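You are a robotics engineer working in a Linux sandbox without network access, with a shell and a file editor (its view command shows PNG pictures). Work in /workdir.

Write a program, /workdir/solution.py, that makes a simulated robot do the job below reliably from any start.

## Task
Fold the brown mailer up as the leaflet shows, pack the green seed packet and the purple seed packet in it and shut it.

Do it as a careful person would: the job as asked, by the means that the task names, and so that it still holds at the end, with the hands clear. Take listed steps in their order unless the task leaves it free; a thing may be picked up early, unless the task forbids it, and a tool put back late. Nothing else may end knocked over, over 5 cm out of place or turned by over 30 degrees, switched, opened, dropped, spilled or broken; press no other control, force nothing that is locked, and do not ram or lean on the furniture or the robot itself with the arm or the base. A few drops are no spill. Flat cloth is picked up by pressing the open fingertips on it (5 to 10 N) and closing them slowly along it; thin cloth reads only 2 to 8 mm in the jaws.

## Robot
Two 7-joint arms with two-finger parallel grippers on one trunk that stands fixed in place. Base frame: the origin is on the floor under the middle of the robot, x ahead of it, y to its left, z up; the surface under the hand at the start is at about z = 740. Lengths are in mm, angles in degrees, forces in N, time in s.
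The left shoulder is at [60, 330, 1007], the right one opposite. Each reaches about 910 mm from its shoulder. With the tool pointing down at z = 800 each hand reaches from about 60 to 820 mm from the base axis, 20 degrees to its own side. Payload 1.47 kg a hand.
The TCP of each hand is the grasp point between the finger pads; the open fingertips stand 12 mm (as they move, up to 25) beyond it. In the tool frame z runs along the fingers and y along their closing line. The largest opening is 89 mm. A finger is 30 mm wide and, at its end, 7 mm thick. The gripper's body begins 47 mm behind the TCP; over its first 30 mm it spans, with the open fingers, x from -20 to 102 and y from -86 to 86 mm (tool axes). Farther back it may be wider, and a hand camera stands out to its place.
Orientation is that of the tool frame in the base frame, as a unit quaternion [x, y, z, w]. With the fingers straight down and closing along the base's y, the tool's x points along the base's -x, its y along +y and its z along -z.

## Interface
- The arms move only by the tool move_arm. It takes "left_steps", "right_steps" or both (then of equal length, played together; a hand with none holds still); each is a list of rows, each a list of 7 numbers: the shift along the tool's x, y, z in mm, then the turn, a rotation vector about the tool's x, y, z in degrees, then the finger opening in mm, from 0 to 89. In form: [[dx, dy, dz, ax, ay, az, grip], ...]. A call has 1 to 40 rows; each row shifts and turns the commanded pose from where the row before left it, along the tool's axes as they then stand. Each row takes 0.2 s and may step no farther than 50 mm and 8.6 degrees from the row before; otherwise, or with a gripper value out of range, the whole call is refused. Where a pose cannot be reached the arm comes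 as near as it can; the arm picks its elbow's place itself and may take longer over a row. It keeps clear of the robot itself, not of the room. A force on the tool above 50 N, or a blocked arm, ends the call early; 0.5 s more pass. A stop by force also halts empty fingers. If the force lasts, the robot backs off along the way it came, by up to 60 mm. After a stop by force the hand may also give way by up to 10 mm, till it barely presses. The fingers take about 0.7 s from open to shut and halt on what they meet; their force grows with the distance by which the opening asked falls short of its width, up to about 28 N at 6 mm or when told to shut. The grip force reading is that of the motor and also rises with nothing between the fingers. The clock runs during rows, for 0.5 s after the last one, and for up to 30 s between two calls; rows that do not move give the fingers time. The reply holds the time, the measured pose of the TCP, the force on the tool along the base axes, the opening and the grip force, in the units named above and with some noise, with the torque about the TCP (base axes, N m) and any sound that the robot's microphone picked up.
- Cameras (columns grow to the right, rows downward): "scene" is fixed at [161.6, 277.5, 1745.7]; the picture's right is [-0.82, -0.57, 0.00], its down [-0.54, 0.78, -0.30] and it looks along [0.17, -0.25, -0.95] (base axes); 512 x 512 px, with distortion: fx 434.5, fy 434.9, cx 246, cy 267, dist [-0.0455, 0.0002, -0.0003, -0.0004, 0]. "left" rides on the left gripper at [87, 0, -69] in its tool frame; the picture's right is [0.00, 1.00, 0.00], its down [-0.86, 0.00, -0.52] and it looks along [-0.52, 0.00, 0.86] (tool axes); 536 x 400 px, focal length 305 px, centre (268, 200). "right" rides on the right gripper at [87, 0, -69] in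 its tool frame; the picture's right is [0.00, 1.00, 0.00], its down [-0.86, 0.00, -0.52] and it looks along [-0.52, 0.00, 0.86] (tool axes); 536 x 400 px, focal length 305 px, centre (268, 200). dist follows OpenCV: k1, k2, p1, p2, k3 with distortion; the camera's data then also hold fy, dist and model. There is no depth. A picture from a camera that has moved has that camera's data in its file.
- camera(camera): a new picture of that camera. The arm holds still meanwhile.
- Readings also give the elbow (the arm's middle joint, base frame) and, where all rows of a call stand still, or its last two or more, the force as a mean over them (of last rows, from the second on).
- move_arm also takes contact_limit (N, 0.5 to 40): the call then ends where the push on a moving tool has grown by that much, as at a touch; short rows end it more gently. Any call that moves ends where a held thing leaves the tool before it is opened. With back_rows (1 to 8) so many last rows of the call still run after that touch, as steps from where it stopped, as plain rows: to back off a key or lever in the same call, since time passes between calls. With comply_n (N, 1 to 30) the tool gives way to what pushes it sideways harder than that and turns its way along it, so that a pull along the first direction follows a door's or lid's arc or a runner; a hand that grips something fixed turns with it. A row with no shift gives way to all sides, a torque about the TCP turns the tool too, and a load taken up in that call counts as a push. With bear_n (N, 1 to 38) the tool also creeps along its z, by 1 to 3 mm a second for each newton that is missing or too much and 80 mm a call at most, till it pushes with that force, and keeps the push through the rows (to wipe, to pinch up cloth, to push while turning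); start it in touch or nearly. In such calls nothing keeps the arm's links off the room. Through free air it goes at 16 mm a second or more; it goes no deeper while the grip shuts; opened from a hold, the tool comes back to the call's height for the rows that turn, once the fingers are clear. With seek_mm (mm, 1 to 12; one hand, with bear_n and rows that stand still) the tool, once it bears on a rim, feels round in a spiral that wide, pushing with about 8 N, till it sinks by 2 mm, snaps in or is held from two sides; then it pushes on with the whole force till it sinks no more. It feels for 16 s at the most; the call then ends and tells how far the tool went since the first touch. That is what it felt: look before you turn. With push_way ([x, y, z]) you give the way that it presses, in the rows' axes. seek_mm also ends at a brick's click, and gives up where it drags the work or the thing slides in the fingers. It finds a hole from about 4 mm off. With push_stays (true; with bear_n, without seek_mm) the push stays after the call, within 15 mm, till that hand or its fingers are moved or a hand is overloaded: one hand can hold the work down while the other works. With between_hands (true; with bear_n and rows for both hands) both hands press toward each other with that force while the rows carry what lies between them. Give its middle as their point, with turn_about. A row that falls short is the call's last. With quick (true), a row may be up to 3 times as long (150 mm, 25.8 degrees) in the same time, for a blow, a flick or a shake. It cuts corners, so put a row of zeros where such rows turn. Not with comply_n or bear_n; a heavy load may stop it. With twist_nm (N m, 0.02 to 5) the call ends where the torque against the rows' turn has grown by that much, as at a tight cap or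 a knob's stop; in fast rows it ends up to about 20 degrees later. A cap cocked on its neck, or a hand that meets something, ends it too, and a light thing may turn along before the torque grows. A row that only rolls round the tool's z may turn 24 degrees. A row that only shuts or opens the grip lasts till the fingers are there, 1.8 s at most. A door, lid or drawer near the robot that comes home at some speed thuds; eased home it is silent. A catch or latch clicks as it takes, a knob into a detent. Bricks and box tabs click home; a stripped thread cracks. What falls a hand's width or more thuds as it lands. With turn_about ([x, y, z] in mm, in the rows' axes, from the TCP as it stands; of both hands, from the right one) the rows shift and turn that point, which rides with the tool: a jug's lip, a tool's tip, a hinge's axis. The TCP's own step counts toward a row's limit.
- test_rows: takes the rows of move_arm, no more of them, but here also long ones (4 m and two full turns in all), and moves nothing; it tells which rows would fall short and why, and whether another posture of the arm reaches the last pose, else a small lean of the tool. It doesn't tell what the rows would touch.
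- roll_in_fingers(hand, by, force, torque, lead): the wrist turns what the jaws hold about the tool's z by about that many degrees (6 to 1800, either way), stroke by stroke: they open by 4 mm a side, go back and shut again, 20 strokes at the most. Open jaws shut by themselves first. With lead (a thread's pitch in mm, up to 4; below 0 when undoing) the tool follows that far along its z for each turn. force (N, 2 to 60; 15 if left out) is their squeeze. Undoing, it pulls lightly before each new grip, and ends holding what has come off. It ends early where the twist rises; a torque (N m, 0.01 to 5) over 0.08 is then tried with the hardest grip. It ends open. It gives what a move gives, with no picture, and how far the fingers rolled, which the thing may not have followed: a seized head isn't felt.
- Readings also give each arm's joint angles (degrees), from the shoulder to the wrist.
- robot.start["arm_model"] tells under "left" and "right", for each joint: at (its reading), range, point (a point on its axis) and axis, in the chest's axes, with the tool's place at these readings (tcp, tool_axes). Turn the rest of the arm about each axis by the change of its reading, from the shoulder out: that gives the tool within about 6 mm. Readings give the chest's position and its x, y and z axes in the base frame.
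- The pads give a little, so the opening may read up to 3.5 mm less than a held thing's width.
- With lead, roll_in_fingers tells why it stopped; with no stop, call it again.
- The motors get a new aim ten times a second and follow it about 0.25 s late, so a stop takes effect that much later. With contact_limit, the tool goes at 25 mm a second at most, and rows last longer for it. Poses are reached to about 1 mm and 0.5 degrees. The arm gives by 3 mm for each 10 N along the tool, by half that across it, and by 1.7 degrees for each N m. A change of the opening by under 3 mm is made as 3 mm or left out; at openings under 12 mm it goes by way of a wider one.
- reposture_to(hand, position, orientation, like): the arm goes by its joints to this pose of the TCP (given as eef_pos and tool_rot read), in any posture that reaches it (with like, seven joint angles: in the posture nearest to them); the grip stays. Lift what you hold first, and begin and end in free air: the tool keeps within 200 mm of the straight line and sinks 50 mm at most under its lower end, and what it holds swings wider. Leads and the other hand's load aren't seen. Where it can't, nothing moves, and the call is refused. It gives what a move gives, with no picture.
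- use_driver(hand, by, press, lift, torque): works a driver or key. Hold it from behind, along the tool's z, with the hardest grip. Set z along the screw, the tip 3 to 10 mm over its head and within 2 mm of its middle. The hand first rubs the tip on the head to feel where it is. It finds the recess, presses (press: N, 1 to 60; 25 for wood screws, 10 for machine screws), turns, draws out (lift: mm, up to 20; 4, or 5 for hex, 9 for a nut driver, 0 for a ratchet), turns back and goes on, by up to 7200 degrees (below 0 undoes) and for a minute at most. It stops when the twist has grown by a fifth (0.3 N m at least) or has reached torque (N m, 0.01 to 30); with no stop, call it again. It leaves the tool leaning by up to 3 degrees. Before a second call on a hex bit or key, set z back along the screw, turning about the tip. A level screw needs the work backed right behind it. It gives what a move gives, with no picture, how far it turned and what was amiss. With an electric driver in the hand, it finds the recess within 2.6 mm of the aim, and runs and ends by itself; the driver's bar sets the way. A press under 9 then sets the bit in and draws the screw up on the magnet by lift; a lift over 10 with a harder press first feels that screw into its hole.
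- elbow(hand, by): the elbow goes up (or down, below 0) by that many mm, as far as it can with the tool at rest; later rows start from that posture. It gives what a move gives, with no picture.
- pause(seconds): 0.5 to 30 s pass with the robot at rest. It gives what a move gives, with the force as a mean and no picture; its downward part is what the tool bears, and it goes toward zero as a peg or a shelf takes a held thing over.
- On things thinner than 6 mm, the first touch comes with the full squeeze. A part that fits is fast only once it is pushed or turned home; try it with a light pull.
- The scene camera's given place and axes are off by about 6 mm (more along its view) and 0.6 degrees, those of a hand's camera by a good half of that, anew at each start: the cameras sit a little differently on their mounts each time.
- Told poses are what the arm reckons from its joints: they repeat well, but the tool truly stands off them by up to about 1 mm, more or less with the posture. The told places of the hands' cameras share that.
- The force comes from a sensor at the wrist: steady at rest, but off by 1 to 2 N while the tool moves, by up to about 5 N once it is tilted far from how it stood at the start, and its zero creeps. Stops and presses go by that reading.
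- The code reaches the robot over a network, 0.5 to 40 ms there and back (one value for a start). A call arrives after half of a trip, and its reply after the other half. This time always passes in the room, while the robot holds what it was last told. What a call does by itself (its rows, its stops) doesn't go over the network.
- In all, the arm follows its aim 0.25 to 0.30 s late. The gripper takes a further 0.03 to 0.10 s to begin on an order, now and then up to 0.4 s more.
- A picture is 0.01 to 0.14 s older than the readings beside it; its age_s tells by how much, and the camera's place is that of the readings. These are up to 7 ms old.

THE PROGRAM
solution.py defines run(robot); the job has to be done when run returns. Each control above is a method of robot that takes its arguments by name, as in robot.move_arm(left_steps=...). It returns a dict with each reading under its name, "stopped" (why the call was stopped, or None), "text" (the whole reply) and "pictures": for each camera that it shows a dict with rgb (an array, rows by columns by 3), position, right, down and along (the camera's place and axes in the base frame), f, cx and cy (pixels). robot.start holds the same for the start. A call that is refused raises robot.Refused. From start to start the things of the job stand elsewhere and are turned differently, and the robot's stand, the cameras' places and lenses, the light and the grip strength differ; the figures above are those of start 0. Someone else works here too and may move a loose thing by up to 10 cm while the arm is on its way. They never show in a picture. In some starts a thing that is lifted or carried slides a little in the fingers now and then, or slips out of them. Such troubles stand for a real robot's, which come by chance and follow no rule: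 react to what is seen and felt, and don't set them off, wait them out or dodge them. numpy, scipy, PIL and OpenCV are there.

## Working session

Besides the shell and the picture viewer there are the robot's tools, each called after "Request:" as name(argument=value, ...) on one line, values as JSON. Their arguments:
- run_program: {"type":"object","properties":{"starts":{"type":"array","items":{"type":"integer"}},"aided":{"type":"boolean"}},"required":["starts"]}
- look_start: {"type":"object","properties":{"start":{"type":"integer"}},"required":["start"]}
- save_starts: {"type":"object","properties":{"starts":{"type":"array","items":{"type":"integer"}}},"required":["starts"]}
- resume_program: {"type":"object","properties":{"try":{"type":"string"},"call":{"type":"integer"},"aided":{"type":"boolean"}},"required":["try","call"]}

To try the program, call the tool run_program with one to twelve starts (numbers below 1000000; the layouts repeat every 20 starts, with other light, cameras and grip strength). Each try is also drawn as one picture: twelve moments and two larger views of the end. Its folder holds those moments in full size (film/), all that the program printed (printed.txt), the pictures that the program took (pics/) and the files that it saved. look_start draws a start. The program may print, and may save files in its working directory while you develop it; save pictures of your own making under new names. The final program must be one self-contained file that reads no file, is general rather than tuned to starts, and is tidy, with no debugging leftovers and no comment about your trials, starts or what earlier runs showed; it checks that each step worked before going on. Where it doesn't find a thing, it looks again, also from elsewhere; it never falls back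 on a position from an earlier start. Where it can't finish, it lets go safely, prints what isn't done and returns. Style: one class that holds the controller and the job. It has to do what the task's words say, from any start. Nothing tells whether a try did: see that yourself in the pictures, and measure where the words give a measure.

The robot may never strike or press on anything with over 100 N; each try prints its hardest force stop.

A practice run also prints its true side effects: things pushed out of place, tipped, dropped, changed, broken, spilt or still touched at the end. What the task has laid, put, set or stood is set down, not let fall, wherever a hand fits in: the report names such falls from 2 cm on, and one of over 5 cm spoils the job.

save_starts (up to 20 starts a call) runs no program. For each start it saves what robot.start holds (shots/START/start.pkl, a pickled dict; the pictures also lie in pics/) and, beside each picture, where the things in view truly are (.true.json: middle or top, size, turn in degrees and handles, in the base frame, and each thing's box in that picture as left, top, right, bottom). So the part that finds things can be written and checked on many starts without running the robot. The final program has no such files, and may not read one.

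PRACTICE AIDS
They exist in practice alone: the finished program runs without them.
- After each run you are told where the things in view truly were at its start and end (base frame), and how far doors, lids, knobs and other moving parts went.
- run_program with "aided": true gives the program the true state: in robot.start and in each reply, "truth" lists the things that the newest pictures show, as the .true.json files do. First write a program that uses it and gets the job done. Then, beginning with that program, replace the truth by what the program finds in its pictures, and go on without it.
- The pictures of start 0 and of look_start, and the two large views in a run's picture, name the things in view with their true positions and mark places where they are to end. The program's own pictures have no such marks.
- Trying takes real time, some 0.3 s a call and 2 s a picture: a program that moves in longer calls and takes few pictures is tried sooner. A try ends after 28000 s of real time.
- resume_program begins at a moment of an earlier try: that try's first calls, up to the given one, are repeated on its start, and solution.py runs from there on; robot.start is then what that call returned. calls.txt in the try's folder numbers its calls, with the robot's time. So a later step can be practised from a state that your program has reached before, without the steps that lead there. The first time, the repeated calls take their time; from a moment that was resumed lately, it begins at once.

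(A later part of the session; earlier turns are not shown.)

```bash
cd /workdir; for r in 065_start102 065_start111 065_start113 065_start114; do echo "#### $r"; sed -n '/== 5/,/== 7/p' runs/$r/notes.txt | cut -c1-230 | head -40; done; cat dev/sidelog.py
```

```text
#### 065_start102
== 5 fold the first side call 325 t=504 cpu=12
  [325] bring [465.8 130.4  10.7] -> [460. 130. -10.] by ['right']
  [335] l sees q=0.97 at [457.3 129.8 -10.2] err [ 1.3 -2.2 -0.2] 
  [350] r sees q=0.95 at [460.  129.8 -10.1] err [ 1.  -1.2 -0.1] 
  [354] r sees q=0.94 at [460.1 129.7 -10.1] err [ 1.1 -1.3 -0.1] RFE=96/94 RBE=94/93
  [371] r sees q=0.84 at [460.9 130.1 -10.4] err [ 0.9 -0.9 -0.4] 
fold the first side: the right side jams
     roll_side_in:1651 < fold_side:1599 [390]
  [399] l sees q=0.96 at [460.  129.7 -10.3] err [ 1.  -1.3 -0.3] RIW=22/29 RFE=94/89 RBE=93/88 LW=0/1
  [403] l sees q=0.79 at [458.6 129.  -10.6] err [-0.4 -2.  -0.6] RFE=95/89
  [413] r sees q=0.70 at [461.6 131.1 -10.4] err [-0.4 -0.9 -0.4] RFE=95/89 RBE=93/88
  [443] drag_tab_down<fold_side: stopped=None heard: click 
  [453] r sees q=0.86 at [462.2 130.4 -10.3] err [ 0.2 -1.6 -0.3] 
  [466] r sees q=0.87 at [462.4 130.7 -10.4] err [ 0.4 -1.3 -0.4] 
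== 6 fold the second side call 467 t=766 cpu=23
  [467] bring [462.4 130.7 -10.4] -> [520.  40.  30.] by ['left']
  [477] r sees q=0.79 at [518.5  38.   29.9] err [ 0.5 -1.  -0.1] 
  [494] l sees q=0.96 at [520.3  38.9  29.7] err [ 0.3 -1.1 -0.3] 
  [498] l sees q=0.97 at [520.4  38.9  29.8] err [ 0.4 -1.1 -0.2] LFE=96/96 LBE=92/92
  [512] l sees q=0.85 at [521.9  38.8  29.6] err [ 0.9 -1.2 -0.4] 
  [537] drag_tab_down<fold_side: stopped=None heard: click 
  [548] l sees q=0.95 at [522.3  38.6  29.8] err [ 0.3 -1.4 -0.2] 
  [561] l sees q=0.97 at [522.3  38.9  29.8] err [ 0.3 -1.1 -0.2] 
== 7 pack the green packet call 562 t=920 cpu=30
#### 065_start111
== 5 fold the first side call 293 t=472 cpu=12
  [293] bring [421.6  86.5   1.3] -> [550.  70. -20.] by ['right']
  [304] l sees q=0.93 at [548.8  70.2 -20.1] err [0.8 0.2 0.9] 
  [319] r sees q=0.95 at [552.7  69.7 -19.8] err [1.7 0.7 0.2] 
  [323] r sees q=0.98 at [552.6  69.5 -19.7] err [1.6 0.5 0.3] RFE=94/93 RBE=96/95
  [339] r sees q=0.85 at [553.4  70.2 -19.8] err [2.4 0.2 0.2] 
  [367] drag_tab_down<fold_side: stopped=None heard: click 
  [377] r sees q=0.90 at [552.7  71.3 -19.6] err [1.7 0.3 0.4] 
  [391] r sees q=0.86 at [552.9  70.8 -19.5] err [ 1.9 -0.2  0.5] 
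== 6 fold the second side call 392 t=636 cpu=18
  [392] bring [552.9  70.8 -19.5] -> [550.  40.  30.] by ['left']
  [403] r sees q=0.81 at [550.7  37.9  29.4] err [1.7 0.9 0.4] 
  [419] l sees q=0.95 at [552.7  39.6  29.5] err [-0.3  0.6  0.5] 
  [423] l sees q=0.95 at [552.7  39.4  29.5] err [-0.3  0.4  0.5] LFE=96/97 LBE=92/92
  [437] l sees q=0.83 at [553.9  39.4  29.8] err [-0.1  0.4  0.8] 
fold the second side: the left side jams
     roll_side_in:1651 < fold_side:1599 [456]
  [467] l sees q=0.94 at [553.8  38.8  29.8] err [-0.2  0.8  0.8] LIW=59/29 LR=35/59 LFE=96/89 LW=53/52
  [471] r sees q=0.90 at [554.3  39.5  29.2] err [0.3 1.5 0.2] LFE=97/89
  [483] l sees q=0.92 at [555.1  40.9  30.5] err [-0.9  0.9  0.5] LFE=97/89
  [510] drag_tab_down<fold_side: stopped=None heard: click 
  [520] l sees q=0.87 at [555.2  40.6  30.5] err [-0.8  0.6  0.5] 
  [534] l sees q=0.90 at [555.1  40.7  30.5] err [-0.9  0.7  0.5] 
== 7 pack the green packet call 535 t=886 cpu=28
#### 065_start113
== 5 fold the first side call 280 t=456 cpu=13
  [280] bring [416.7  54.3   0.5] -> [460.  55. -20.] by ['right']
  [291] l sees q=0.56 at [459.2  55.1 -19.9] err [1.2 0.1 1.1] BW=87/80 L=16/1
  [307] r sees q=0.58 at [463.   54.9 -19.9] err [ 2.  -0.1  0.1] BW=92/79 L=18/1
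  [311] r sees q=0.66 at [462.9  54.9 -19.9] err [0.9 0.9 0.1] BW=99/79 RFE=96/95 L=6/1 RBE=94/94
  [328] r sees q=0.86 at [463.3  55.7 -20. ] err [ 1.3  0.7 -0. ] 
  [335] drive_home<roll_side_in<fold_side: stopped=stopped in row 1 (right hand): the held thing left the tool; the commanded pose is now the measured one  
fold the first side: the right side jams
     roll_side_in:1651 < fold_side:1599 [349]
  [358] l sees q=0.94 at [461.3  55.5 -19.8] err [-0.7 -0.5  0.2] RIW=18/30 RFE=95/89 RBE=94/88 LW=0/1
  [362] l sees q=0.82 at [459.7  54.7 -19.7] err [-2.3 -1.3  0.3] RFE=95/89 RIW=18/30
  [373] r FAILS q=0.00 at [461.3  55.5 -19.8] err [-1.7 -0.5  0.2] RFE=95/89 RBE=94/88 RIW=18/30
  [377] r FAILS q=0.12 at [461.3  55.5 -19.8] err [-1.7 -0.5  0.2] RFE=95/89 RBE=94/88 RIW=18/30
  [381] r FAILS q=0.12 at [461.3  55.5 -19.8] err [-1.7  0.5  0.2] RFE=95/89 RBE=94/88 RIW=18/30
fold the first side: the mailer is not seen as it should be
     look:1114 < take_up:1549 < fold_side:1588 [381]
  [389] l sees q=0.93 at [461.8  55.5 -19.8] err [-1.2  0.5  0.2] RIW=18/30 RFE=95/89 RBE=94/88 LW=0/0
  [393] l sees q=0.79 at [460.3  54.6 -19.7] err [-2.7 -0.4  0.3] RFE=95/89 RIW=18/30
  [403] r FAILS q=0.00 at [461.8  55.5 -19.8] err [-1.2  0.5  0.2] RFE=95/89 RBE=94/88 RIW=18/30
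  [407] r FAILS q=0.13 at [461.8  55.5 -19.8] err [-2.2  0.5  0.2] RFE=95/89 RBE=94/88 RIW=18/30
  [411] r FAILS q=0.11 at [461.8  55.5 -19.8] err [-2.2  0.5  0.2] RFE=95/89 RBE=94/88 RIW=18/30
fold the first side: the mailer is not seen as it should be
     look:1114 < take_up:1549 < fold_side:1588 [411]
  [419] l sees q=0.93 at [462.8  55.4 -19.8] err [-1.2  0.4  0.2] RIW=18/30 RFE=95/89 LW=0/0 RBE=94/88
  [423] l sees q=0.78 at [461.3  54.5 -19.6] err [-2.7 -0.5  0.4] RFE=95/89 RIW=18/30
  [434] r FAILS q=0.00 at [462.8  55.4 -19.8] err [-2.2  0.4  0.2] RFE=95/89 RBE=94/88 RIW=18/30
  [438] r FAILS q=0.15 at [462.8  55.4 -19.8] err [-2.2  0.4  0.2] RFE=95/89 RBE=94/88 RIW=18/30
  [442] r FAILS q=0.08 at [462.8  55.4 -19.8] err [-2.2  0.4  0.2] RFE=95/89 RBE=94/88 RIW=18/30
fold the first side: the mailer is not seen as it should be
     look:1114 < take_up:1549 < fold_side:1588 [442]
  [450] l sees q=0.96 at [464.7  54.9 -19.8] err [-0.3 -0.1  0.2] RIW=18/30 RFE=95/89 RBE=94/88 LW=0/0
  [454] l sees q=0.80 at [463.2  53.8 -19.7] err [-1.8 -1.2  0.3] RFE=95/89 RIW=18/30
  [463] r FAILS q=0.00 at [464.7  54.9 -19.8] err [-2.3 -0.1  0.2] RFE=95/89 RBE=94/88 RIW=18/30
  [467] r FAILS q=0.11 at [464.7  54.9 -19.8] err [-2.3  0.9  0.2] RFE=95/89 RBE=94/88 RIW=18/29
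  [471] r FAILS q=0.11 at [464.7  54.9 -19.8] err [-2.3  0.9  0.2] RFE=95/89 RBE=94/88 RIW=18/29
fold the first side: the mailer is not seen as it should be
     look:1114 < take_up:1549 < fold_side:1588 [471]
too many failures
#### 065_start114
== 5 fold the first side call 325 t=516 cpu=13
  [325] bring [462.1  99.4  -9.6] -> [460. 115. -10.] by ['left']
  [335] r sees q=0.92 at [459.7 115.4 -10. ] err [ 1.7  0.4 -0. ] 
  [339] r sees q=0.91 at [460.1 115.3  -9.9] err [1.1 0.3 0.1] 
  [343] r sees q=0.91 at [460.2 115.4  -9.9] err [1.2 0.4 0.1] RFE=94/93 RBE=95/93
  [361] r sees q=0.86 at [461.3 116.2  -9.9] err [2.3 0.2 0.1] 
fold the first side: the right hand met something in its way
     ease:778 < roll_side_in:1646 < fold_side:1599 [368]
  [377] l sees q=0.94 at [460.1 116.8  -9.7] err [0.1 0.8 0.3] LW=0/1 RIW=18/1
  [381] l sees q=0.84 at [459.  116.1  -9.7] err [-1.   0.1  0.3] LFE=94/97
  [391] r sees q=0.95 at [463.5 117.5  -9.4] err [1.5 0.5 0.6] LFE=94/97
fold the first side: the right hand met something in its way
     ease:778 < roll_side_in:1646 < fold_side:1599 [401]
  [410] l sees q=0.96 at [461.3 118.6  -9.6] err [-0.7  0.6  0.4] LW=0/0 RIW=10/1
  [414] l sees q=0.82 at [459.9 118.1  -9.9] err [-2.1  0.1  0.1] 
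  [426] r sees q=0.98 at [464.6 119.   -9.5] err [1.6 1.  0.5] 
fold the first side: the right hand met something in its way
     ease:778 < roll_side_in:1646 < fold_side:1599 [436]
  [445] l sees q=0.96 at [463.3 120.4  -9.5] err [-0.7  0.4  0.5] LW=0/0 RIW=8/1
  [449] l sees q=0.81 at [462.  119.7  -9.7] err [-2.  -0.3  0.3] 
  [459] r sees q=0.96 at [466.6 121.3  -9.4] err [1.6 0.3 0.6] 
fold the first side: the right hand met something in its way
     ease:778 < roll_side_in:1646 < fold_side:1599 [469]
  [478] l sees q=0.96 at [463.8 120.6  -9.5] err [-0.2  0.6  0.5] LW=0/0 RIW=8/1
  [482] l sees q=0.79 at [462.3 120.2  -9.7] err [-1.7  0.2  0.3] 
  [492] r sees q=0.96 at [467.5 120.7  -9.7] err [1.5 0.7 0.3] 
fold the first side: the right hand met something in its way
     ease:778 < roll_side_in:1646 < fold_side:1599 [503]
too many failures
"""sidelog.py RUN first last: the log in the mailer frame (true place)"""
exec(open('/workdir/dev/dry2.py').read())
d=glob.glob(f'/workdir/runs/{sys.argv[1]}*')[0]; R=pickle.load(open(d+'/seen.pkl','rb')); a,b=map(int,sys.argv[2:4]); h=sys.argv[4]
r=[r for r in R if r['n']<=a and r['truth']['place'] is not None][-1]; x,y,yaw=r['truth']['place']; T=turn(Z,-yaw)
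for l in open(d+'/log.txt'):
    n=int(l.split()[0])
    if a<=n<=b:
        out=[]
        for m in re.finditer(r'([lr]) \[([^\]]*)\] w([-\d.]+) F\[([^\]]*)\]',l):
            p=T@(vec(*map(float,m.group(2).split()))-(x,y,740)); F=T@vec(*map(float,m.group(4).split()))
            out.append(f'{p} w{m.group(3)} F{F}' if m.group(1)==h else f'(F{F})')
        print(n,l.split()[1],l.split()[2][:18],*sorted(out,reverse=True),'STOP'*('stopped' in l),'CLICK'*('CLICK' in l))
```

```bash
cd /workdir; echo 102; python dev/sidelog.py 065_start102 372 392 r; echo 102b; python dev/sidelog.py 065_start102 414 445 r; echo 111; python dev/sidelog.py 065_start111 340 368 r; echo 111b; python dev/sidelog.py 065_start111 438 457 l;  echo 113; python dev/sidelog.py 065_start113 329 350 r; echo 114;  python dev/sidelog.py 065_start114 362 370 r
```

```text
102
373 594s travel<roll_side_i [ -15.8 -189.8  135.3] w79.6 F[ 0.2 -0.2  0.3] (F[-0.8  1.2  9.2])  
375 595s roll_side_in<fold_ [ -16.5 -179.8   79.5] w79.6 F[-0.1 -0.8  1.7] (F[-0.8  0.4  9.5])  
376 600s ease<roll_side_in< [-14.8 -68.   79.4] w50.0 F[ 0.2 -2.1  2.1] (F[-0.8  1.6  8.7])  
377 602s drive_home<roll_si [-15.1 -71.8  82. ] w40.9 F[-0.3 -2.   2.3] (F[-0.2  1.3  8.7])  
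378 603s drive_home<roll_si [-14.9 -76.1  82.3] w31.7 F[-0.1 -1.5  3. ] (F[-0.3  1.7  8. ])  
379 603s drive_home<roll_si [-14.9 -74.4  81.1] w31.7 F[ 0.2 -1.2  3.1] (F[-0.4  0.   9.1])  
380 604s drive_home<roll_si [-15.  -72.6  79.5] w32.0 F[ 0.2 -0.9  4. ] (F[-0.1  0.7  8. ])  
381 605s drive_home<roll_si [-15.  -71.8  77.7] w32.0 F[-0.2 -0.7  4. ] (F[0.1 0.7 7.5])  
382 606s drive_home<roll_si [-15.  -70.9  75.9] w31.7 F[-0.3 -1.   6.8] (F[0.5 1.3 6.7])  
383 617s drive_home<roll_si [-15.  -70.9  76.1] w31.1 F[-0.5 -0.8  6.2] (F[ 1.  -0.   5.1])  
384 618s ease<roll_side_in< [-14.4 -67.4  74.6] w36.4 F[-0.1 -0.7  3.9] (F[1.1 0.2 4.7])  
385 619s ease<roll_side_in< [-14.7 -64.5  72.6] w41.2 F[ 0.5 -0.7  3.1] (F[0.9 0.6 4.8])  
386 621s ease<roll_side_in< [-14.7 -62.   68. ] w43.6 F[ 0.2 -1.3  5.5] (F[1.  0.2 4.7])  
387 622s ease<roll_side_in< [-14.8 -60.9  62.4] w43.2 F[ 0.7 -1.7  6.6] (F[1.2 0.4 4.2])  
388 622s ease<roll_side_in< [-14.9 -62.6  55. ] w41.6 F[ 0.6 -1.6  7.3] (F[0.8 1.2 4.3])  
389 623s ease<roll_side_in< [-14.9 -63.   54.5] w40.3 F[-0.6  0.5 14.8] (F[1.4 0.5 3.9])  
390 626s set_grip<roll_side [-15.2 -62.9  55.3] w55.6 F[ 0.5 -0.   0.9] (F[0.6 0.5 4.9])  
391 628s back_off<back_off [-14.3 -61.  130.1] w55.6 F[ 0.4 -0.6 -0.2] (F[0.8 0.2 4.3])  
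392 630s set_grip<back_off< [-14.7 -61.1 130.2] w55.6 F[ 0.3 -0.6  0. ] (F[-0.1  0.1 -0.1])  
102b
415 670s travel<right_back_ [121.4 -97.2 186.4] w0.0 F[ 0.4 -0.5 -0.4] (F[-0.4  0.3  6.1])  
416 677s right_back_wall<fo [ 38.8 -98.5 143. ] w0.0 F[ 6.4 -2.7  0.8] (F[-5.7  1.5  8.2])  
417 680s right_back_wall<fo [120.9 -96.2 186.3] w0.0 F[ 0.8 -0.3 -0.3] (F[-0.2 -0.1  5.7])  
419 689s travel<roll_side_i [ -10.1 -185.3  260.4] w79.9 F[0.4 0.3 0.4] (F[-0.5  0.4  5.8])  
420 690s travel<roll_side_i [ -17.2 -189.5  135.4] w79.9 F[ 0.5 -0.1  0.2] (F[-0.2  0.4  5.3])  
421 692s roll_side_in<fold_ [ -16.9 -180.9   79.2] w79.9 F[ 0.2 -0.2  0.4] (F[-0.2  0.3  5.6])  
422 697s ease<roll_side_in< [-16.5 -68.2  78.4] w47.2 F[ 0.2 -0.9  0. ] (F[-0.3  0.5  5.6])  
423 699s drive_home<roll_si [-16.5 -72.6  81.5] w40.0 F[ 0.1 -0.5  0.6] (F[-0.3  0.6  5.6])  
424 699s drive_home<roll_si [-16.4 -76.9  81.7] w31.1 F[ 0.3 -0.7  0.4] (F[-0.6  0.7  6.3])  
425 701s drive_home<roll_si [-16.4 -74.8  80.4] w29.5 F[ 0.1 -0.7  0.7] (F[-0.5  1.   5.2])  
426 702s drive_home<roll_si [-16.2 -73.1  78.6] w29.5 F[-0.3 -0.4  1.2] (F[-0.2  1.1  5.1])  
427 702s drive_home<roll_si [-16.8 -72.1  76. ] w29.5 F[-0.5 -0.5  1.1] (F[-0.5  1.   5.6])  
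428 703s drive_home<roll_si [-16.3 -72.2  73.8] w29.5 F[ 0.2 -0.3  1.7] (F[-0.2  1.5  5.4])  
429 719s drive_home<roll_si [-16.5 -72.4  73.3] w29.5 F[ 0.4 -0.5  1.4] (F[0.1 0.8 5.1])  
430 720s ease<roll_side_in< [-16.8 -68.3  73.4] w34.7 F[-0.5 -1.   0.1] (F[0.  1.1 5.1])  
431 721s ease<roll_side_in< [-16.2 -64.5  71.4] w40.0 F[ 0.4 -1.   0.7] (F[-0.   0.8  5.1])  
432 722s ease<roll_side_in< [-16.7 -62.3  66. ] w40.0 F[ 1.  -1.   0.4] (F[-0.2  0.6  5.7])  
433 723s ease<roll_side_in< [-17.6 -61.8  58.9] w40.0 F[ 1.4 -0.7  0.8] (F[-0.3  0.9  5.2])  
434 725s ease<roll_side_in< [-16.8 -63.7  51.3] w37.3 F[0.1 0.5 0.8] (F[-0.2  0.5  5.5])  
435 726s ease<roll_side_in< [-15.8 -67.7  45.7] w31.7 F[0.1 0.3 1. ] (F[-0.5  0.3  5.3])  
436 727s ease<roll_side_in< [-16.5 -70.5  46.1] w25.2 F[-0.5  2.3  1.1] (F[ 0.5 -1.   5.2])  
437 728s ease<roll_side_in< [-15.9 -72.5  45.8] w18.4 F[0.2 1.8 3.8] (F[ 0.3 -0.6  4.7])  
438 730s set_grip<drag_tab_ [-15.2 -74.8  45.6] w10.4 F[-1.3 -4.2  5.9] (F[1.  0.6 4.8])  
439 731s drag_tab_down<fold [-14.9 -75.4  45.6] w9.2 F[-0.6 -0.6  6.7] (F[0.8 0.7 4.9])  
440 732s drag_tab_down<fold [-14.9 -75.4  45.5] w9.2 F[-2.1 -3.6 13.8] (F[1.3 0.9 3.7])  
441 733s drag_tab_down<fold [-14.9 -75.4  45.4] w9.2 F[-2.4 -4.3 17.8] (F[1.3 0.9 3.9])  
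442 734s drag_tab_down<fold [-14.8 -75.3  45.2] w9.2 F[-3.8 -6.5 23. ] (F[1.7 1.  3.7])  
443 734s drag_tab_down<fold [-15.1 -75.3  44.1] w9.5 F[-3.9 -6.9 26. ] (F[1.4 1.1 4.1])  CLICK
444 735s drag_tab_down<fold [-15.2 -75.2  43.4] w9.5 F[-3.9 -7.3 28.7] (F[1.7 1.3 3.7])  
445 736s drag_tab_down<fold [-14.9 -75.3  41.3] w9.5 F[-2.8 -6.1 28.9] (F[1.7 1.3 3.6])  
111
341 563s travel<roll_side_i [ -12.8 -187.9  134.4] w79.9 F[-0.4 -0.1  0.6] (F[ 0.6 -0.6  7. ])  
342 564s travel<roll_side_i [ -12.7 -188.   134.5] w79.9 F[-0.4 -0.3  0.4] (F[ 0.6 -0.4  7. ])  
343 565s roll_side_in<fold_ [ -13.6 -178.5   79.6] w79.9 F[-0.1 -0.4  1. ] (F[ 0.6 -0.7  7.3])  
344 571s ease<roll_side_in< [-13.7 -67.3  79.5] w49.7 F[ 0.1 -3.2  1.3] (F[0.2 0.3 7.1])  
345 572s drive_home<roll_si [-13.7 -70.9  82.1] w40.7 F[ 0.1 -2.1  2.2] (F[0.3 0.5 7.1])  
346 574s drive_home<roll_si [-13.7 -75.2  82.6] w31.7 F[-0.2 -1.7  3. ] (F[0.1 1.6 6.9])  
347 574s drive_home<roll_si [-13.7 -72.7  81.7] w29.5 F[-0.6 -1.3  3.7] (F[0.5 1.3 5.9])  
348 575s drive_home<roll_si [-13.5 -71.   80.3] w29.5 F[-0.4 -1.   4.1] (F[-0.   1.8  5.9])  
349 576s drive_home<roll_si [-13.9 -69.8  78.5] w29.9 F[-0.3 -1.1  4.8] (F[0.2 1.7 5.6])  
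350 576s drive_home<roll_si [-13.6 -69.4  77.5] w31.0 F[-1.6 -2.1  7.8] (F[0.3 2.  5.8])  
351 587s drive_home<roll_si [-13.4 -69.5  77.1] w31.3 F[-1.3 -2.   7.1] (F[0.5 2.  5.8])  
352 588s ease<roll_side_in< [-13.6 -66.   75.2] w36.0 F[-0.1 -0.7  3.6] (F[0.5 1.8 5. ])  
353 589s ease<roll_side_in< [-13.9 -62.3  72.2] w41.0 F[-0.2 -0.8  3. ] (F[0.3 1.6 5.4])  
354 590s ease<roll_side_in< [-13.7 -59.9  68.5] w43.6 F[-0.4 -1.3  4.4] (F[0.5 1.8 4.9])  
355 592s ease<roll_side_in< [-13.6 -58.7  63.5] w43.6 F[-1.5 -2.   6.2] (F[0.6 1.7 5.9])  
356 592s ease<roll_side_in< [-13.5 -61.   54.7] w39.2 F[-0.2 -0.1  4.7] (F[0.4 1.  5.3])  
357 594s ease<roll_side_in< [-14.3 -65.4  46. ] w31.3 F[-0.7  0.8  1.1] (F[ 0.8 -0.7  1. ]) STOP 
358 595s after_stop [-14.4 -65.3  46.2] w31.3 F[-0.4  1.   0.5] (F[-0.5 -1.7  7.4])  
359 595s ease [-13.4 -65.3  46.4] w31.3 F[-0.8  0.9  0.9] (F[-0.3 -1.1  7. ])  
360 597s ease<roll_side_in< [-13.5 -68.4  46.5] w25.9 F[0.5 2.1 2.7] (F[-0.1 -1.6  6.8])  
361 598s ease<roll_side_in< [-13.9 -70.2  47.1] w18.7 F[-0.8  2.8  4.9] (F[-0.3 -1.3  7. ])  
362 599s set_grip<drag_tab_ [-12.8 -73.5  46.9] w10.4 F[-1.7 -4.1  6.9] (F[ 0.1 -0.6  7. ])  
363 600s drag_tab_down<fold [-12.4 -74.   47. ] w9.4 F[-0.8 -0.6  9.2] (F[ 0.3 -0.1  7.9])  
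364 601s drag_tab_down<fold [-12.5 -73.9  46.9] w9.4 F[-2.2 -3.  14.8] (F[ 0.6 -0.6  6. ])  
365 602s drag_tab_down<fold [-12.4 -73.8  46.8] w9.4 F[-3.7 -5.3 19.8] (F[ 0.7 -0.5  6.2])  
366 603s drag_tab_down<fold [-12.4 -73.8  46.6] w9.4 F[-3.7 -6.3 24.3] (F[1.  0.9 6.2])  
367 603s drag_tab_down<fold [-12.5 -73.8  45.5] w9.7 F[-3.4 -6.5 26.1] (F[1.3 0.4 4.9])  CLICK
368 604s drag_tab_down<fold [-12.5 -73.7  45.1] w9.7 F[-5.1 -7.1 30.1] (F[ 1.3 -0.3  5.4])  
111b
439 719s travel<roll_side_i [-18.4 189.9 179.2] w79.9 F[-0.  -0.2 -0.4] (F[-1.   0.2 10.1])  
440 720s travel<roll_side_i [-18.1 189.8 134.8] w79.9 F[-0.1 -0.3  0. ] (F[-0.5  0.8  9.9])  
441 721s roll_side_in<fold_ [-19.  178.6  79.2] w79.9 F[-0.3  0.1  0.7] (F[-0.7  0.5  9.5])  
442 726s ease<roll_side_in< [-17.6  66.6  79.5] w50.4 F[0.  1.9 1.6] (F[-2.4 -2.4 13.4])  
443 728s drive_home<roll_si [-16.8  71.5  82. ] w40.3 F[-0.4  1.7  1.8] (F[-0.9 -1.9 11. ])  
444 728s drive_home<roll_si [-16.9  75.2  82.9] w31.3 F[0.1 1.1 2.7] (F[-0.6 -1.4  9.5])  
445 729s drive_home<roll_si [-17.   72.5  81.6] w31.3 F[0.6 1.  3.1] (F[-0.4 -1.8  9.9])  
446 730s drive_home<roll_si [-17.1  71.3  80. ] w31.7 F[0.5 0.4 3.8] (F[-0.6 -1.5  9.7])  
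447 731s drive_home<roll_si [-16.8  69.9  77.9] w31.7 F[-0.3  0.4  3.6] (F[-0.  -1.9  9.4])  
448 732s drive_home<roll_si [-17.   69.3  76.4] w32.4 F[-0.9 -0.3  6.1] (F[-0.3 -1.   9.6])  
449 742s drive_home<roll_si [-17.1  69.5  76.3] w32.4 F[ 0.3 -0.1  5.2] (F[-0.3 -1.3  9.3])  
450 743s ease<roll_side_in< [-17.3  66.2  75.1] w36.4 F[-0.1  0.5  3. ] (F[-0.5 -1.9  9.5])  
451 744s ease<roll_side_in< [-17.1  63.   72.6] w40.7 F[-0.1  0.5  3.2] (F[-0.2 -1.2  9. ])  
452 745s ease<roll_side_in< [-17.   61.   69.8] w42.5 F[-0.3  2.4  6.4] (F[-0.2 -1.5  8.9])  
453 746s ease<roll_side_in< [-16.7  59.4  62.9] w43.2 F[-1.2  0.8  6.3] (F[-0.1 -1.6  9.3])  
454 747s ease<roll_side_in< [-16.5  61.3  55.6] w41.0 F[-0.4  1.   6.4] (F[ 0.  -2.2  9.1])  
455 748s ease<roll_side_in< [-16.8  62.3  55.3] w39.2 F[-1.5  0.5 14.7] (F[ 0.6 -2.   8.6])  
456 751s set_grip<roll_side [-17.1  62.1  56. ] w54.7 F[-0.4 -0.3  0.6] (F[-0.4 -1.7  9.3])  
457 753s back_off<back_off [-17.2  59.8 130.4] w54.4 F[-0.4 -0.   0.1] (F[-0.7 -1.4  9.7])  
113
330 552s travel<roll_side_i [ -14.6 -188.7  135.3] w80.0 F[ 0.4 -0.1  0. ] (F[-2.3  1.9 11.3])  
331 553s travel<roll_side_i [ -14.8 -188.6  134.9] w80.0 F[-0.  -0.5 -0.4] (F[-1.9  1.8 10.7])  
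332 555s roll_side_in<fold_ [ -14.9 -177.8   80.1] w80.4 F[ 0.4 -0.9  0.9] (F[-1.8  1.5 10.5])  
333 560s ease<roll_side_in< [-15.1 -67.2  78.3] w50.0 F[ 0.  -4.8  1.2] (F[-1.7  1.6 10.1])  
334 560s drive_home<roll_si [-14.8 -70.3  81.1] w41.6 F[ 0.3 -3.3  1.1] (F[-1.   2.2 10.1])  
335 562s drive_home<roll_si [-15.2 -74.8  83.9] w32.3 F[ 0.2 -2.3  1.5] (F[-0.2  1.7  0.1]) STOP 
336 563s after_stop [-15.2 -75.   83.9] w32.3 F[ 0.3 -2.2  1.9] (F[-2.7  3.4 10.5])  
337 563s drive_home [-14.7 -74.1  82.1] w32.3 F[-0.2 -2.   2.7] (F[-2.7  3.3 10.3])  
338 565s drive_home<roll_si [-14.9 -72.2  80.9] w30.9 F[-0.1 -2.6  4.1] (F[-2.6  3.5 10.3])  
339 566s drive_home<roll_si [-14.6 -70.6  79.8] w30.9 F[-0.2 -3.2  4.2] (F[-2.5  3.3 10.5])  
340 566s drive_home<roll_si [-14.7 -69.9  77.8] w31.3 F[-1.1 -2.8  5.5] (F[-2.4  3.3 10.2])  
341 567s drive_home<roll_si [-14.4 -69.5  76.6] w31.9 F[-0.9 -3.5  8.1] (F[-2.4  3.3  9.9])  
342 578s drive_home<roll_si [-14.3 -69.4  76.1] w31.9 F[-0.7 -3.   6.9] (F[-1.   2.2  9.5])  
343 578s ease<roll_side_in< [-14.5 -66.1  74.3] w36.8 F[-0.3 -3.1  4.4] (F[-1.1  2.6  8.8])  
344 580s ease<roll_side_in< [-14.6 -62.3  72.3] w42.0 F[ 0.9 -3.5  3.7] (F[-1.1  2.5  9.2])  
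345 581s ease<roll_side_in< [-14.3 -60.3  68.3] w44.3 F[-0.7 -5.1  7.6] (F[-0.9  2.1  8.5])  
346 582s ease<roll_side_in< [-14.5 -59.   62.7] w44.7 F[-0.8 -4.   8.5] (F[-0.8  2.5  8.8])  
347 583s ease<roll_side_in< [-14.2 -60.8  55.7] w43.3 F[-0.9 -5.2  9.8] (F[-0.9  2.2  8.6])  
348 584s ease<roll_side_in< [-14.1 -62.1  55. ] w40.3 F[-3.4 -5.  17.8] (F[-0.4  2.5  8.1])  
349 586s set_grip<roll_side [-14.4 -62.1  55.7] w55.6 F[-0.2 -0.2  1.2] (F[-1.3  2.2  8.9])  
350 588s back_off<back_off [-14.8 -59.9 130.3] w55.6 F[-0.2 -0.7 -0.2] (F[-1.5  2.2 10. ])  
114
363 596s travel<roll_side_i [ -13.5 -188.9  134.3] w79.6 F[-1.   0.8  0.1] (F[-1.3  0.2  9.5])  
364 596s travel<roll_side_i [ -13.3 -188.8  134.4] w79.6 F[-1.   0.9  0.1] (F[-0.8  0.2  9.2])  
365 599s straighten<travel< [ -13.8 -189.3  134.8] w79.6 F[-1.   0.8  0.1] (F[-1.   0.2  9.4])  
366 600s roll_side_in<fold_ [ -13.3 -177.3   79. ] w79.6 F[-0.8  1.   0.1] (F[-0.9  0.   8.8])  
367 605s ease<roll_side_in< [-13.1 -87.3  80.5] w52.0 F[-1.4 -0.8 -0.8] (F[0.1 0.  0.1]) STOP 
368 606s after_stop [-12.6 -87.2  81. ] w52.0 F[-0.9 -0.2 -0.6] (F[-2.9  1.3 11.5])  
369 608s back_off<back_off [ -12.6 -106.9  161.7] w52.0 F[-0.7  0.6  0.1] (F[-2.4  1.3 11.1])  
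370 610s set_grip<back_off< [ -12.6 -106.7  161.5] w52.0 F[-0.8  0.5  0. ] (F[ 0.5 -0.3 -0.4])  
```

```bash
cd /workdir; cat dev/side2d.py; cat dev/x3.py; cat dev/mk3.py
```

```text
import numpy as np, cv2
exec(open('/workdir/dev/lib1.py').read())
D=lambda a: V(cosd(a),sind(a))
def chain(t,b):
    p=[V(78.5,1.5)]; 
    for L,a in ((61,t),(6.5,t+b/2),(58,t+b)): p.append(p[-1]+L*D(a))
    return p
FING=np.array([(0,0),(6,0),(12,8),(12,40),(35,60),(25,68),(0,40)],float)
def fingers(tip,l,W):
    y=D(-l); h=D(90-l)      # y outward, h toward the body ; tip = inner finger's tip centre
    inner=[tip+(3-a)*y+b*h for a,b in FING]; outer=[tip+(3+W+a)*y+b*h for a,b in FING]
    c=tip+(3+W/2)*y; t=tipz(W)+47
    body=[c+a*y+b*h for a,b in ((-50,t),(50,t),(50,t+70),(-50,t+70))]
    return [np.array(x) for x in (inner,outer,body)]
def key(t,b,r,l,W=None):
    p=chain(t,b); f=t+b; n=D(f-90)
    tip=p[2]+r*D(f); I=fingers(tip,l,0)[0][:4]
    al=(I-p[2])@D(f); tip=tip+n*(1.5-((I[:3]-p[2])@n).min())
    if W is None:
        for W in np.arange(89,8,-.5):
            O=fingers(tip,l,W)[1]; e=np.array([O[0]+(O[-1]-O[0])*k for k in np.linspace(0,1,41)])
            m=(e-p[0])@D(t)<63
            if m.any() and ((e[m]-p[0])@D(t-90)).min()<1.5: break
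    return tip,l,W
K=[(12,38,40,45,14),(25,50,35,45,14),(40,65,32,45,14),(52,80,32,45,30),(62,92,32,40,56),(72,98,34,32),(84,103,36,24),(90,115,38,15),(90,130,40,8),(90,145,40,3),(90,160,40,0),(90,172,40,0),(90,180,40,0)]
if __name__=='__main__':
    ims=[]
    for k in K:
        tip,l,W=key(*k); print(k,tip,l,W)
        im=np.full((260,300,3),255,np.uint8); P=lambda q:(np.array(q)*[1.1,-1.1]+[5,250]).astype(np.int32)
        cv2.line(im,(0,250),(300,250),(0,0,0),1); cv2.rectangle(im,tuple(P((73.5,3))),tuple(P((76.5,58))),(0,160,0),-1)
        cv2.polylines(im,[P([V(0,1.5)]+chain(*k[:2]))],False,(40,100,180),3)
        for f in fingers(tip,l,W): cv2.polylines(im,[P(f)],True,(200,0,0),1)
        ims.append(im)
    while len(ims)%5: ims.append(ims[0]*0)
    cv2.imwrite('/workdir/pics/a.png',np.vstack([np.hstack(ims[i:i+5]) for i in range(0,len(ims),5)]))
def exp(c, hand='right'):
    s, holder = SIGN[hand], OTHER[hand]
    c.duty = {hand: None, holder: 'pinch'}; c.aim[holder] = opened(moved(c.aim[holder], -2.5 * Z), 0)
    c.angles.update({'right wall': 52, 'right rim': 53})
    c.roll_side_in(hand, 10)
    c.drag_tab_down(hand)
    print('clicked', c.clicked)
"""mk3.py RUN CALL EXP [k=v ...]: the harness, its state as at CALL of RUN, running exp(c, **opts) of dev/EXP.py"""
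import sys, glob, zlib, base64, pickle
run, call, exp = sys.argv[1], int(sys.argv[2]), sys.argv[3]
o = {k: eval(v) for k, v in (a.split('=', 1) for a in sys.argv[4:])}
src = ''.join(open(f'/workdir/src/{n}.py').read() for n in ('a_geometry', 'b_poses', 'c_motion', 'd_vision', 'd2_finding', 'e_job'))
d = glob.glob(f'/workdir/runs/{run}*')[0]
states = [pickle.load(open(f, 'rb')) for f in glob.glob(d + '/state*.pkl')]
state = max((s for s in states if s['n'] <= call), key=lambda s: s['n'])
R = pickle.load(open(d + '/seen.pkl', 'rb')); before = [r for r in R if r['n'] <= call][-1]; after = [r for r in R if r['n'] > call]
state.update({k: before[k] for k in ('angles', 'packets', 'packed', 'load')}, place=(after[0] if after else before)['place'], n=call)
if before['truth']['angles']: state['angles'] = {**state['angles'], **before['truth']['angles']}
src += f"\nLAST = 99\nMAX_FAILS = 0\nPEEK = {o.pop('peek', None)!r}\nTESTROWS = 0\nSTATE = {base64.b64encode(zlib.compress(pickle.dumps(state))).decode()!r}\n" + open('/workdir/dev/tail.py').read()
src += open(f'/workdir/dev/{exp}.py').read() + f'''

def run(robot):
    global print
    c = Dev(Proxy(robot, 0))
    def step(attempt):
        c.aim = {{h: c.measured(h) for h in SIGN}}
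        exp(c, **{o!r})
    c.steps = lambda: [('exp', step)] * 20
    c.perform = lambda title, step: step(0)
    print = lambda *a: (NOTES.append(' '.join(map(str, a))), builtins.print(*a))
    c.job()
'''
open('/workdir/solution.py', 'w').write(src); compile(src, 's', 'exec')
```

```bash
cd /workdir; grep -E "^(367|400|435) " runs/065_start114/log.txt; grep -E "^(357) " runs/065_start111/log.txt; ls runs/065_start114 runs/065_start114/film; sed -n 360,370p runs/065_start114/calls.txt | cut -c1-300; python dev/sidelog.py 065_start114 344 361 r;  python dev/sidelog.py 065_start102 355 371 r
```

```text
367 605s ease<roll_side_in<fold_side l [419.  169.6 787.8] w2.8 F[0.1 0.  0.1] | r [430.9  32.3 820.5] w52.0 F[-1.5 -0.5 -0.8] stopped in row 6 (right hand): the force on the tool changed by as much as was asked; the commanded pose now lies on the row's line, as far along as the tool got 
400 677s ease<roll_side_in<fold_side l [420.8 170.8 790.1] w2.8 F[-0.4  0.  -0.1] | r [433.8  29.  820. ] w51.6 F[-0.8 -0.2 -0.2] stopped in row 6 (right hand): the force on the tool changed by as much as was asked; the commanded pose now lies on the row's line, as far along as the tool got 
435 750s ease<roll_side_in<fold_side l [421.8 173.  790.6] w2.8 F[-0.3 -0.2 -0.7] | r [434.2  32.7 819.2] w51.6 F[-0.6 -0.7 -0.1] stopped in row 6 (right hand): the force on the tool changed by as much as was asked; the commanded pose now lies on the row's line, as far along as the tool got 
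357 594s ease<roll_side_in<fold_side l [519.9 130.  791.3] w2.9 F[ 0.5 -0.9  1. ] | r [515.2  13.4 786. ] w31.3 F[-0.4  1.   1.1] stopped in row 1 (right hand): the held thing left the tool; the commanded pose is now the measured one 
runs/065_start114:
calls.txt
film
film.png
log.txt
notes.txt
pics
printed.txt
seen.pkl
solution.py
state1.pkl
state2.pkl
state3.pkl
state4.pkl
state5.pkl

runs/065_start114/film:
00_0s.png
01_37s.png
02_63s.png
03_100s.png
04_146s.png
05_215s.png
06_271s.png
07_393s.png
08_544s.png
09_715s.png
10_795s.png
11_897s.png
360 586.7 s pause
361 586.7 s camera
362 587.0 s test_rows
363 595.6 s move_arm
364 596.4 s move_arm
365 599.0 s reposture_to
366 600.4 s move_arm
367 605.0 s move_arm
368 605.8 s move_arm
369 607.8 s move_arm
370 609.8 s move_arm
345 548s travel<right_back_ [123.8 -94.9 186.2] w0.0 F[-0.8  1.3  0.1] (F[-0.3 -0.5  5.8])  
346 556s right_back_wall<fo [ 37.5 -94.7 142.3] w0.0 F[1.3 0.2 0.2] (F[-1.5 -0.2  5.7])  
347 558s right_back_wall<fo [123.  -94.  187.1] w0.0 F[-0.8  1.  -0.1] (F[ 0.4 -1.5  4.8])  
349 563s travel<stand_side_ [ -15.2 -238.7  101.8] w0.0 F[-0.7  0.7 -0.1] (F[ 0.2 -0.5  5.6])  
350 564s stand_side_up<fold [ -14.2 -238.4   40.7] w0.0 F[-0.6  0.7  0. ] (F[ 0.4 -0.6 -0.2])  
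351 566s stand_side_up<fold [ -13.7 -205.1   40.7] w0.0 F[-0.9  0.3 -0.2] (F[-0.1 -0.3  0.1])  
352 567s stand_side_up<fold [ -14.5 -195.2   63.3] w0.0 F[-0.9 -0.1 -0.9] (F[-0.5  0.6  4.6])  
353 568s bear<stand_side_up [ -14.5 -195.4   63.1] w0.0 F[-1.1  0.1 -0.7] (F[-2.   0.3  8.7])  
354 569s bear<stand_side_up [ -14.5 -195.4   63.2] w0.0 F[-0.8 -0.  -1. ] (F[-3.   0.5 11.7])  
355 572s stand_side_up<fold [ -14.4 -135.5  115. ] w0.0 F[-1.1 -0.1 -0.7] (F[-2.6  0.7 10.7])  
356 578s ease<stand_side_up [-14.1 -70.4  90.8] w0.0 F[-0.2 -1.4  2.6] (F[-2.1  0.4 10.7])  
357 581s stand_side_up<fold [ -14.2 -189.4  145.2] w0.0 F[-0.4  0.7  0. ] (F[-1.9  0.4 10.3])  
359 586s travel<look<stand_ [ -8.5 -47.4 239.1] w0.0 F[-0.7  1.   0.5] (F[-1.8  0.4  9.9])  
360 587s snap<snap<glance<g [ -8.9 -47.3 239.1] w0.0 F[-1.   0.9  0.6] (F[-1.5  0.2 10. ])  
356 548s travel<right_back_ [124.2 -96.6 187.2] w0.0 F[ 0.3 -0.   0.1] (F[-0.1 -0.   6.8])  
357 555s right_back_wall<fo [ 36.7 -96.5 141.5] w0.0 F[ 2.7 -1.6  0.9] (F[-1.6  0.5  7.2])  
358 558s right_back_wall<fo [122.4 -95.6 186.6] w0.0 F[ 0.2 -0.3  0. ] (F[-0.3 -0.6  6.5])  
360 562s travel<stand_side_ [ -15.  -240.1  101. ] w0.0 F[0.2 0.2 0.5] (F[-1.5  0.9  7.4])  
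361 563s stand_side_up<fold [ -15.4 -240.5   41. ] w0.0 F[ 0.3 -0.1  0.3] (F[-0.8 -0.6  4.1])  
362 565s stand_side_up<fold [ -15.3 -208.1   40.7] w0.0 F[ 0.1 -0.3  0. ] (F[-0.3 -0.6  3.5])  
363 566s stand_side_up<fold [ -15.2 -197.2   63.4] w0.0 F[-0.1 -0.8 -0.1] (F[-0.1  0.6  5.7])  
364 567s bear<stand_side_up [ -15.2 -197.6   62.7] w0.0 F[-0.1 -0.7  0.1] (F[-2.9  2.4 12.6])  
365 569s stand_side_up<fold [ -15.6 -137.4  114.5] w0.0 F[ 0.3 -0.8  0.2] (F[-2.5  2.2 12. ])  
366 576s ease<stand_side_up [-15.2 -71.9  90.1] w0.0 F[ 0.3 -2.1  3.4] (F[-1.9  2.1 11.3])  
367 579s stand_side_up<fold [ -15.5 -190.5  144.7] w0.0 F[ 0.3 -0.1  0.4] (F[-1.6  1.7 11.5])  
369 584s travel<look<stand_ [-10.  -48.  237.6] w0.0 F[ 0.1 -0.6 -0.1] (F[-0.9  1.   9.2])  
370 584s snap<snap<glance<g [-10.1 -48.1 237.8] w0.0 F[ 0.1 -0.6  0. ] (F[-0.7  0.7  9.8])  
```

View /workdir/runs/065_start114/film.png

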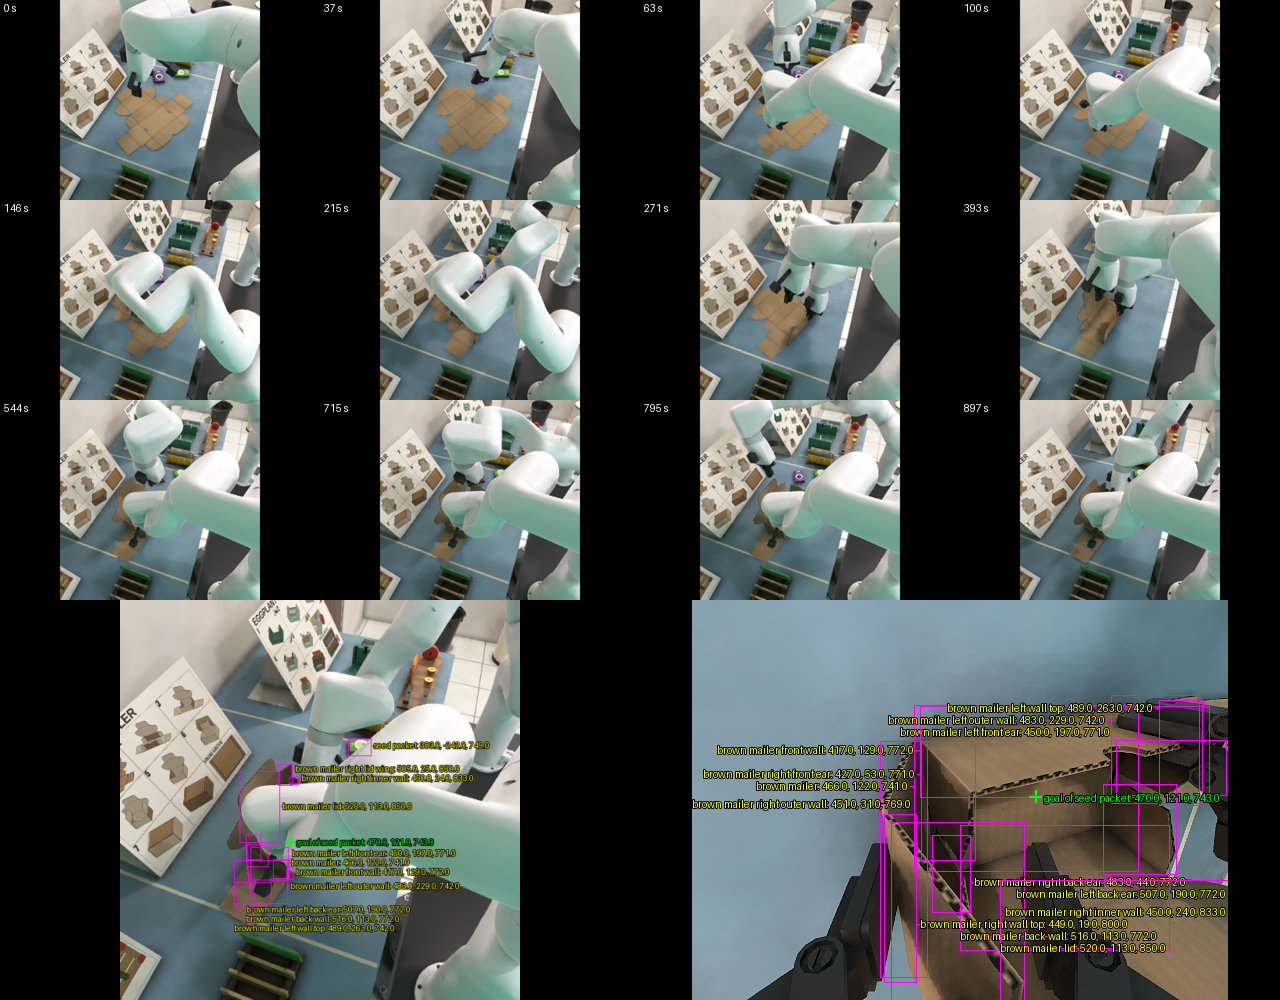

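```bash
cd /workdir; python dev/mk3.py 065_start102 371 x3 "peek=['roll_side_in']"
```

```text
(no output)
```

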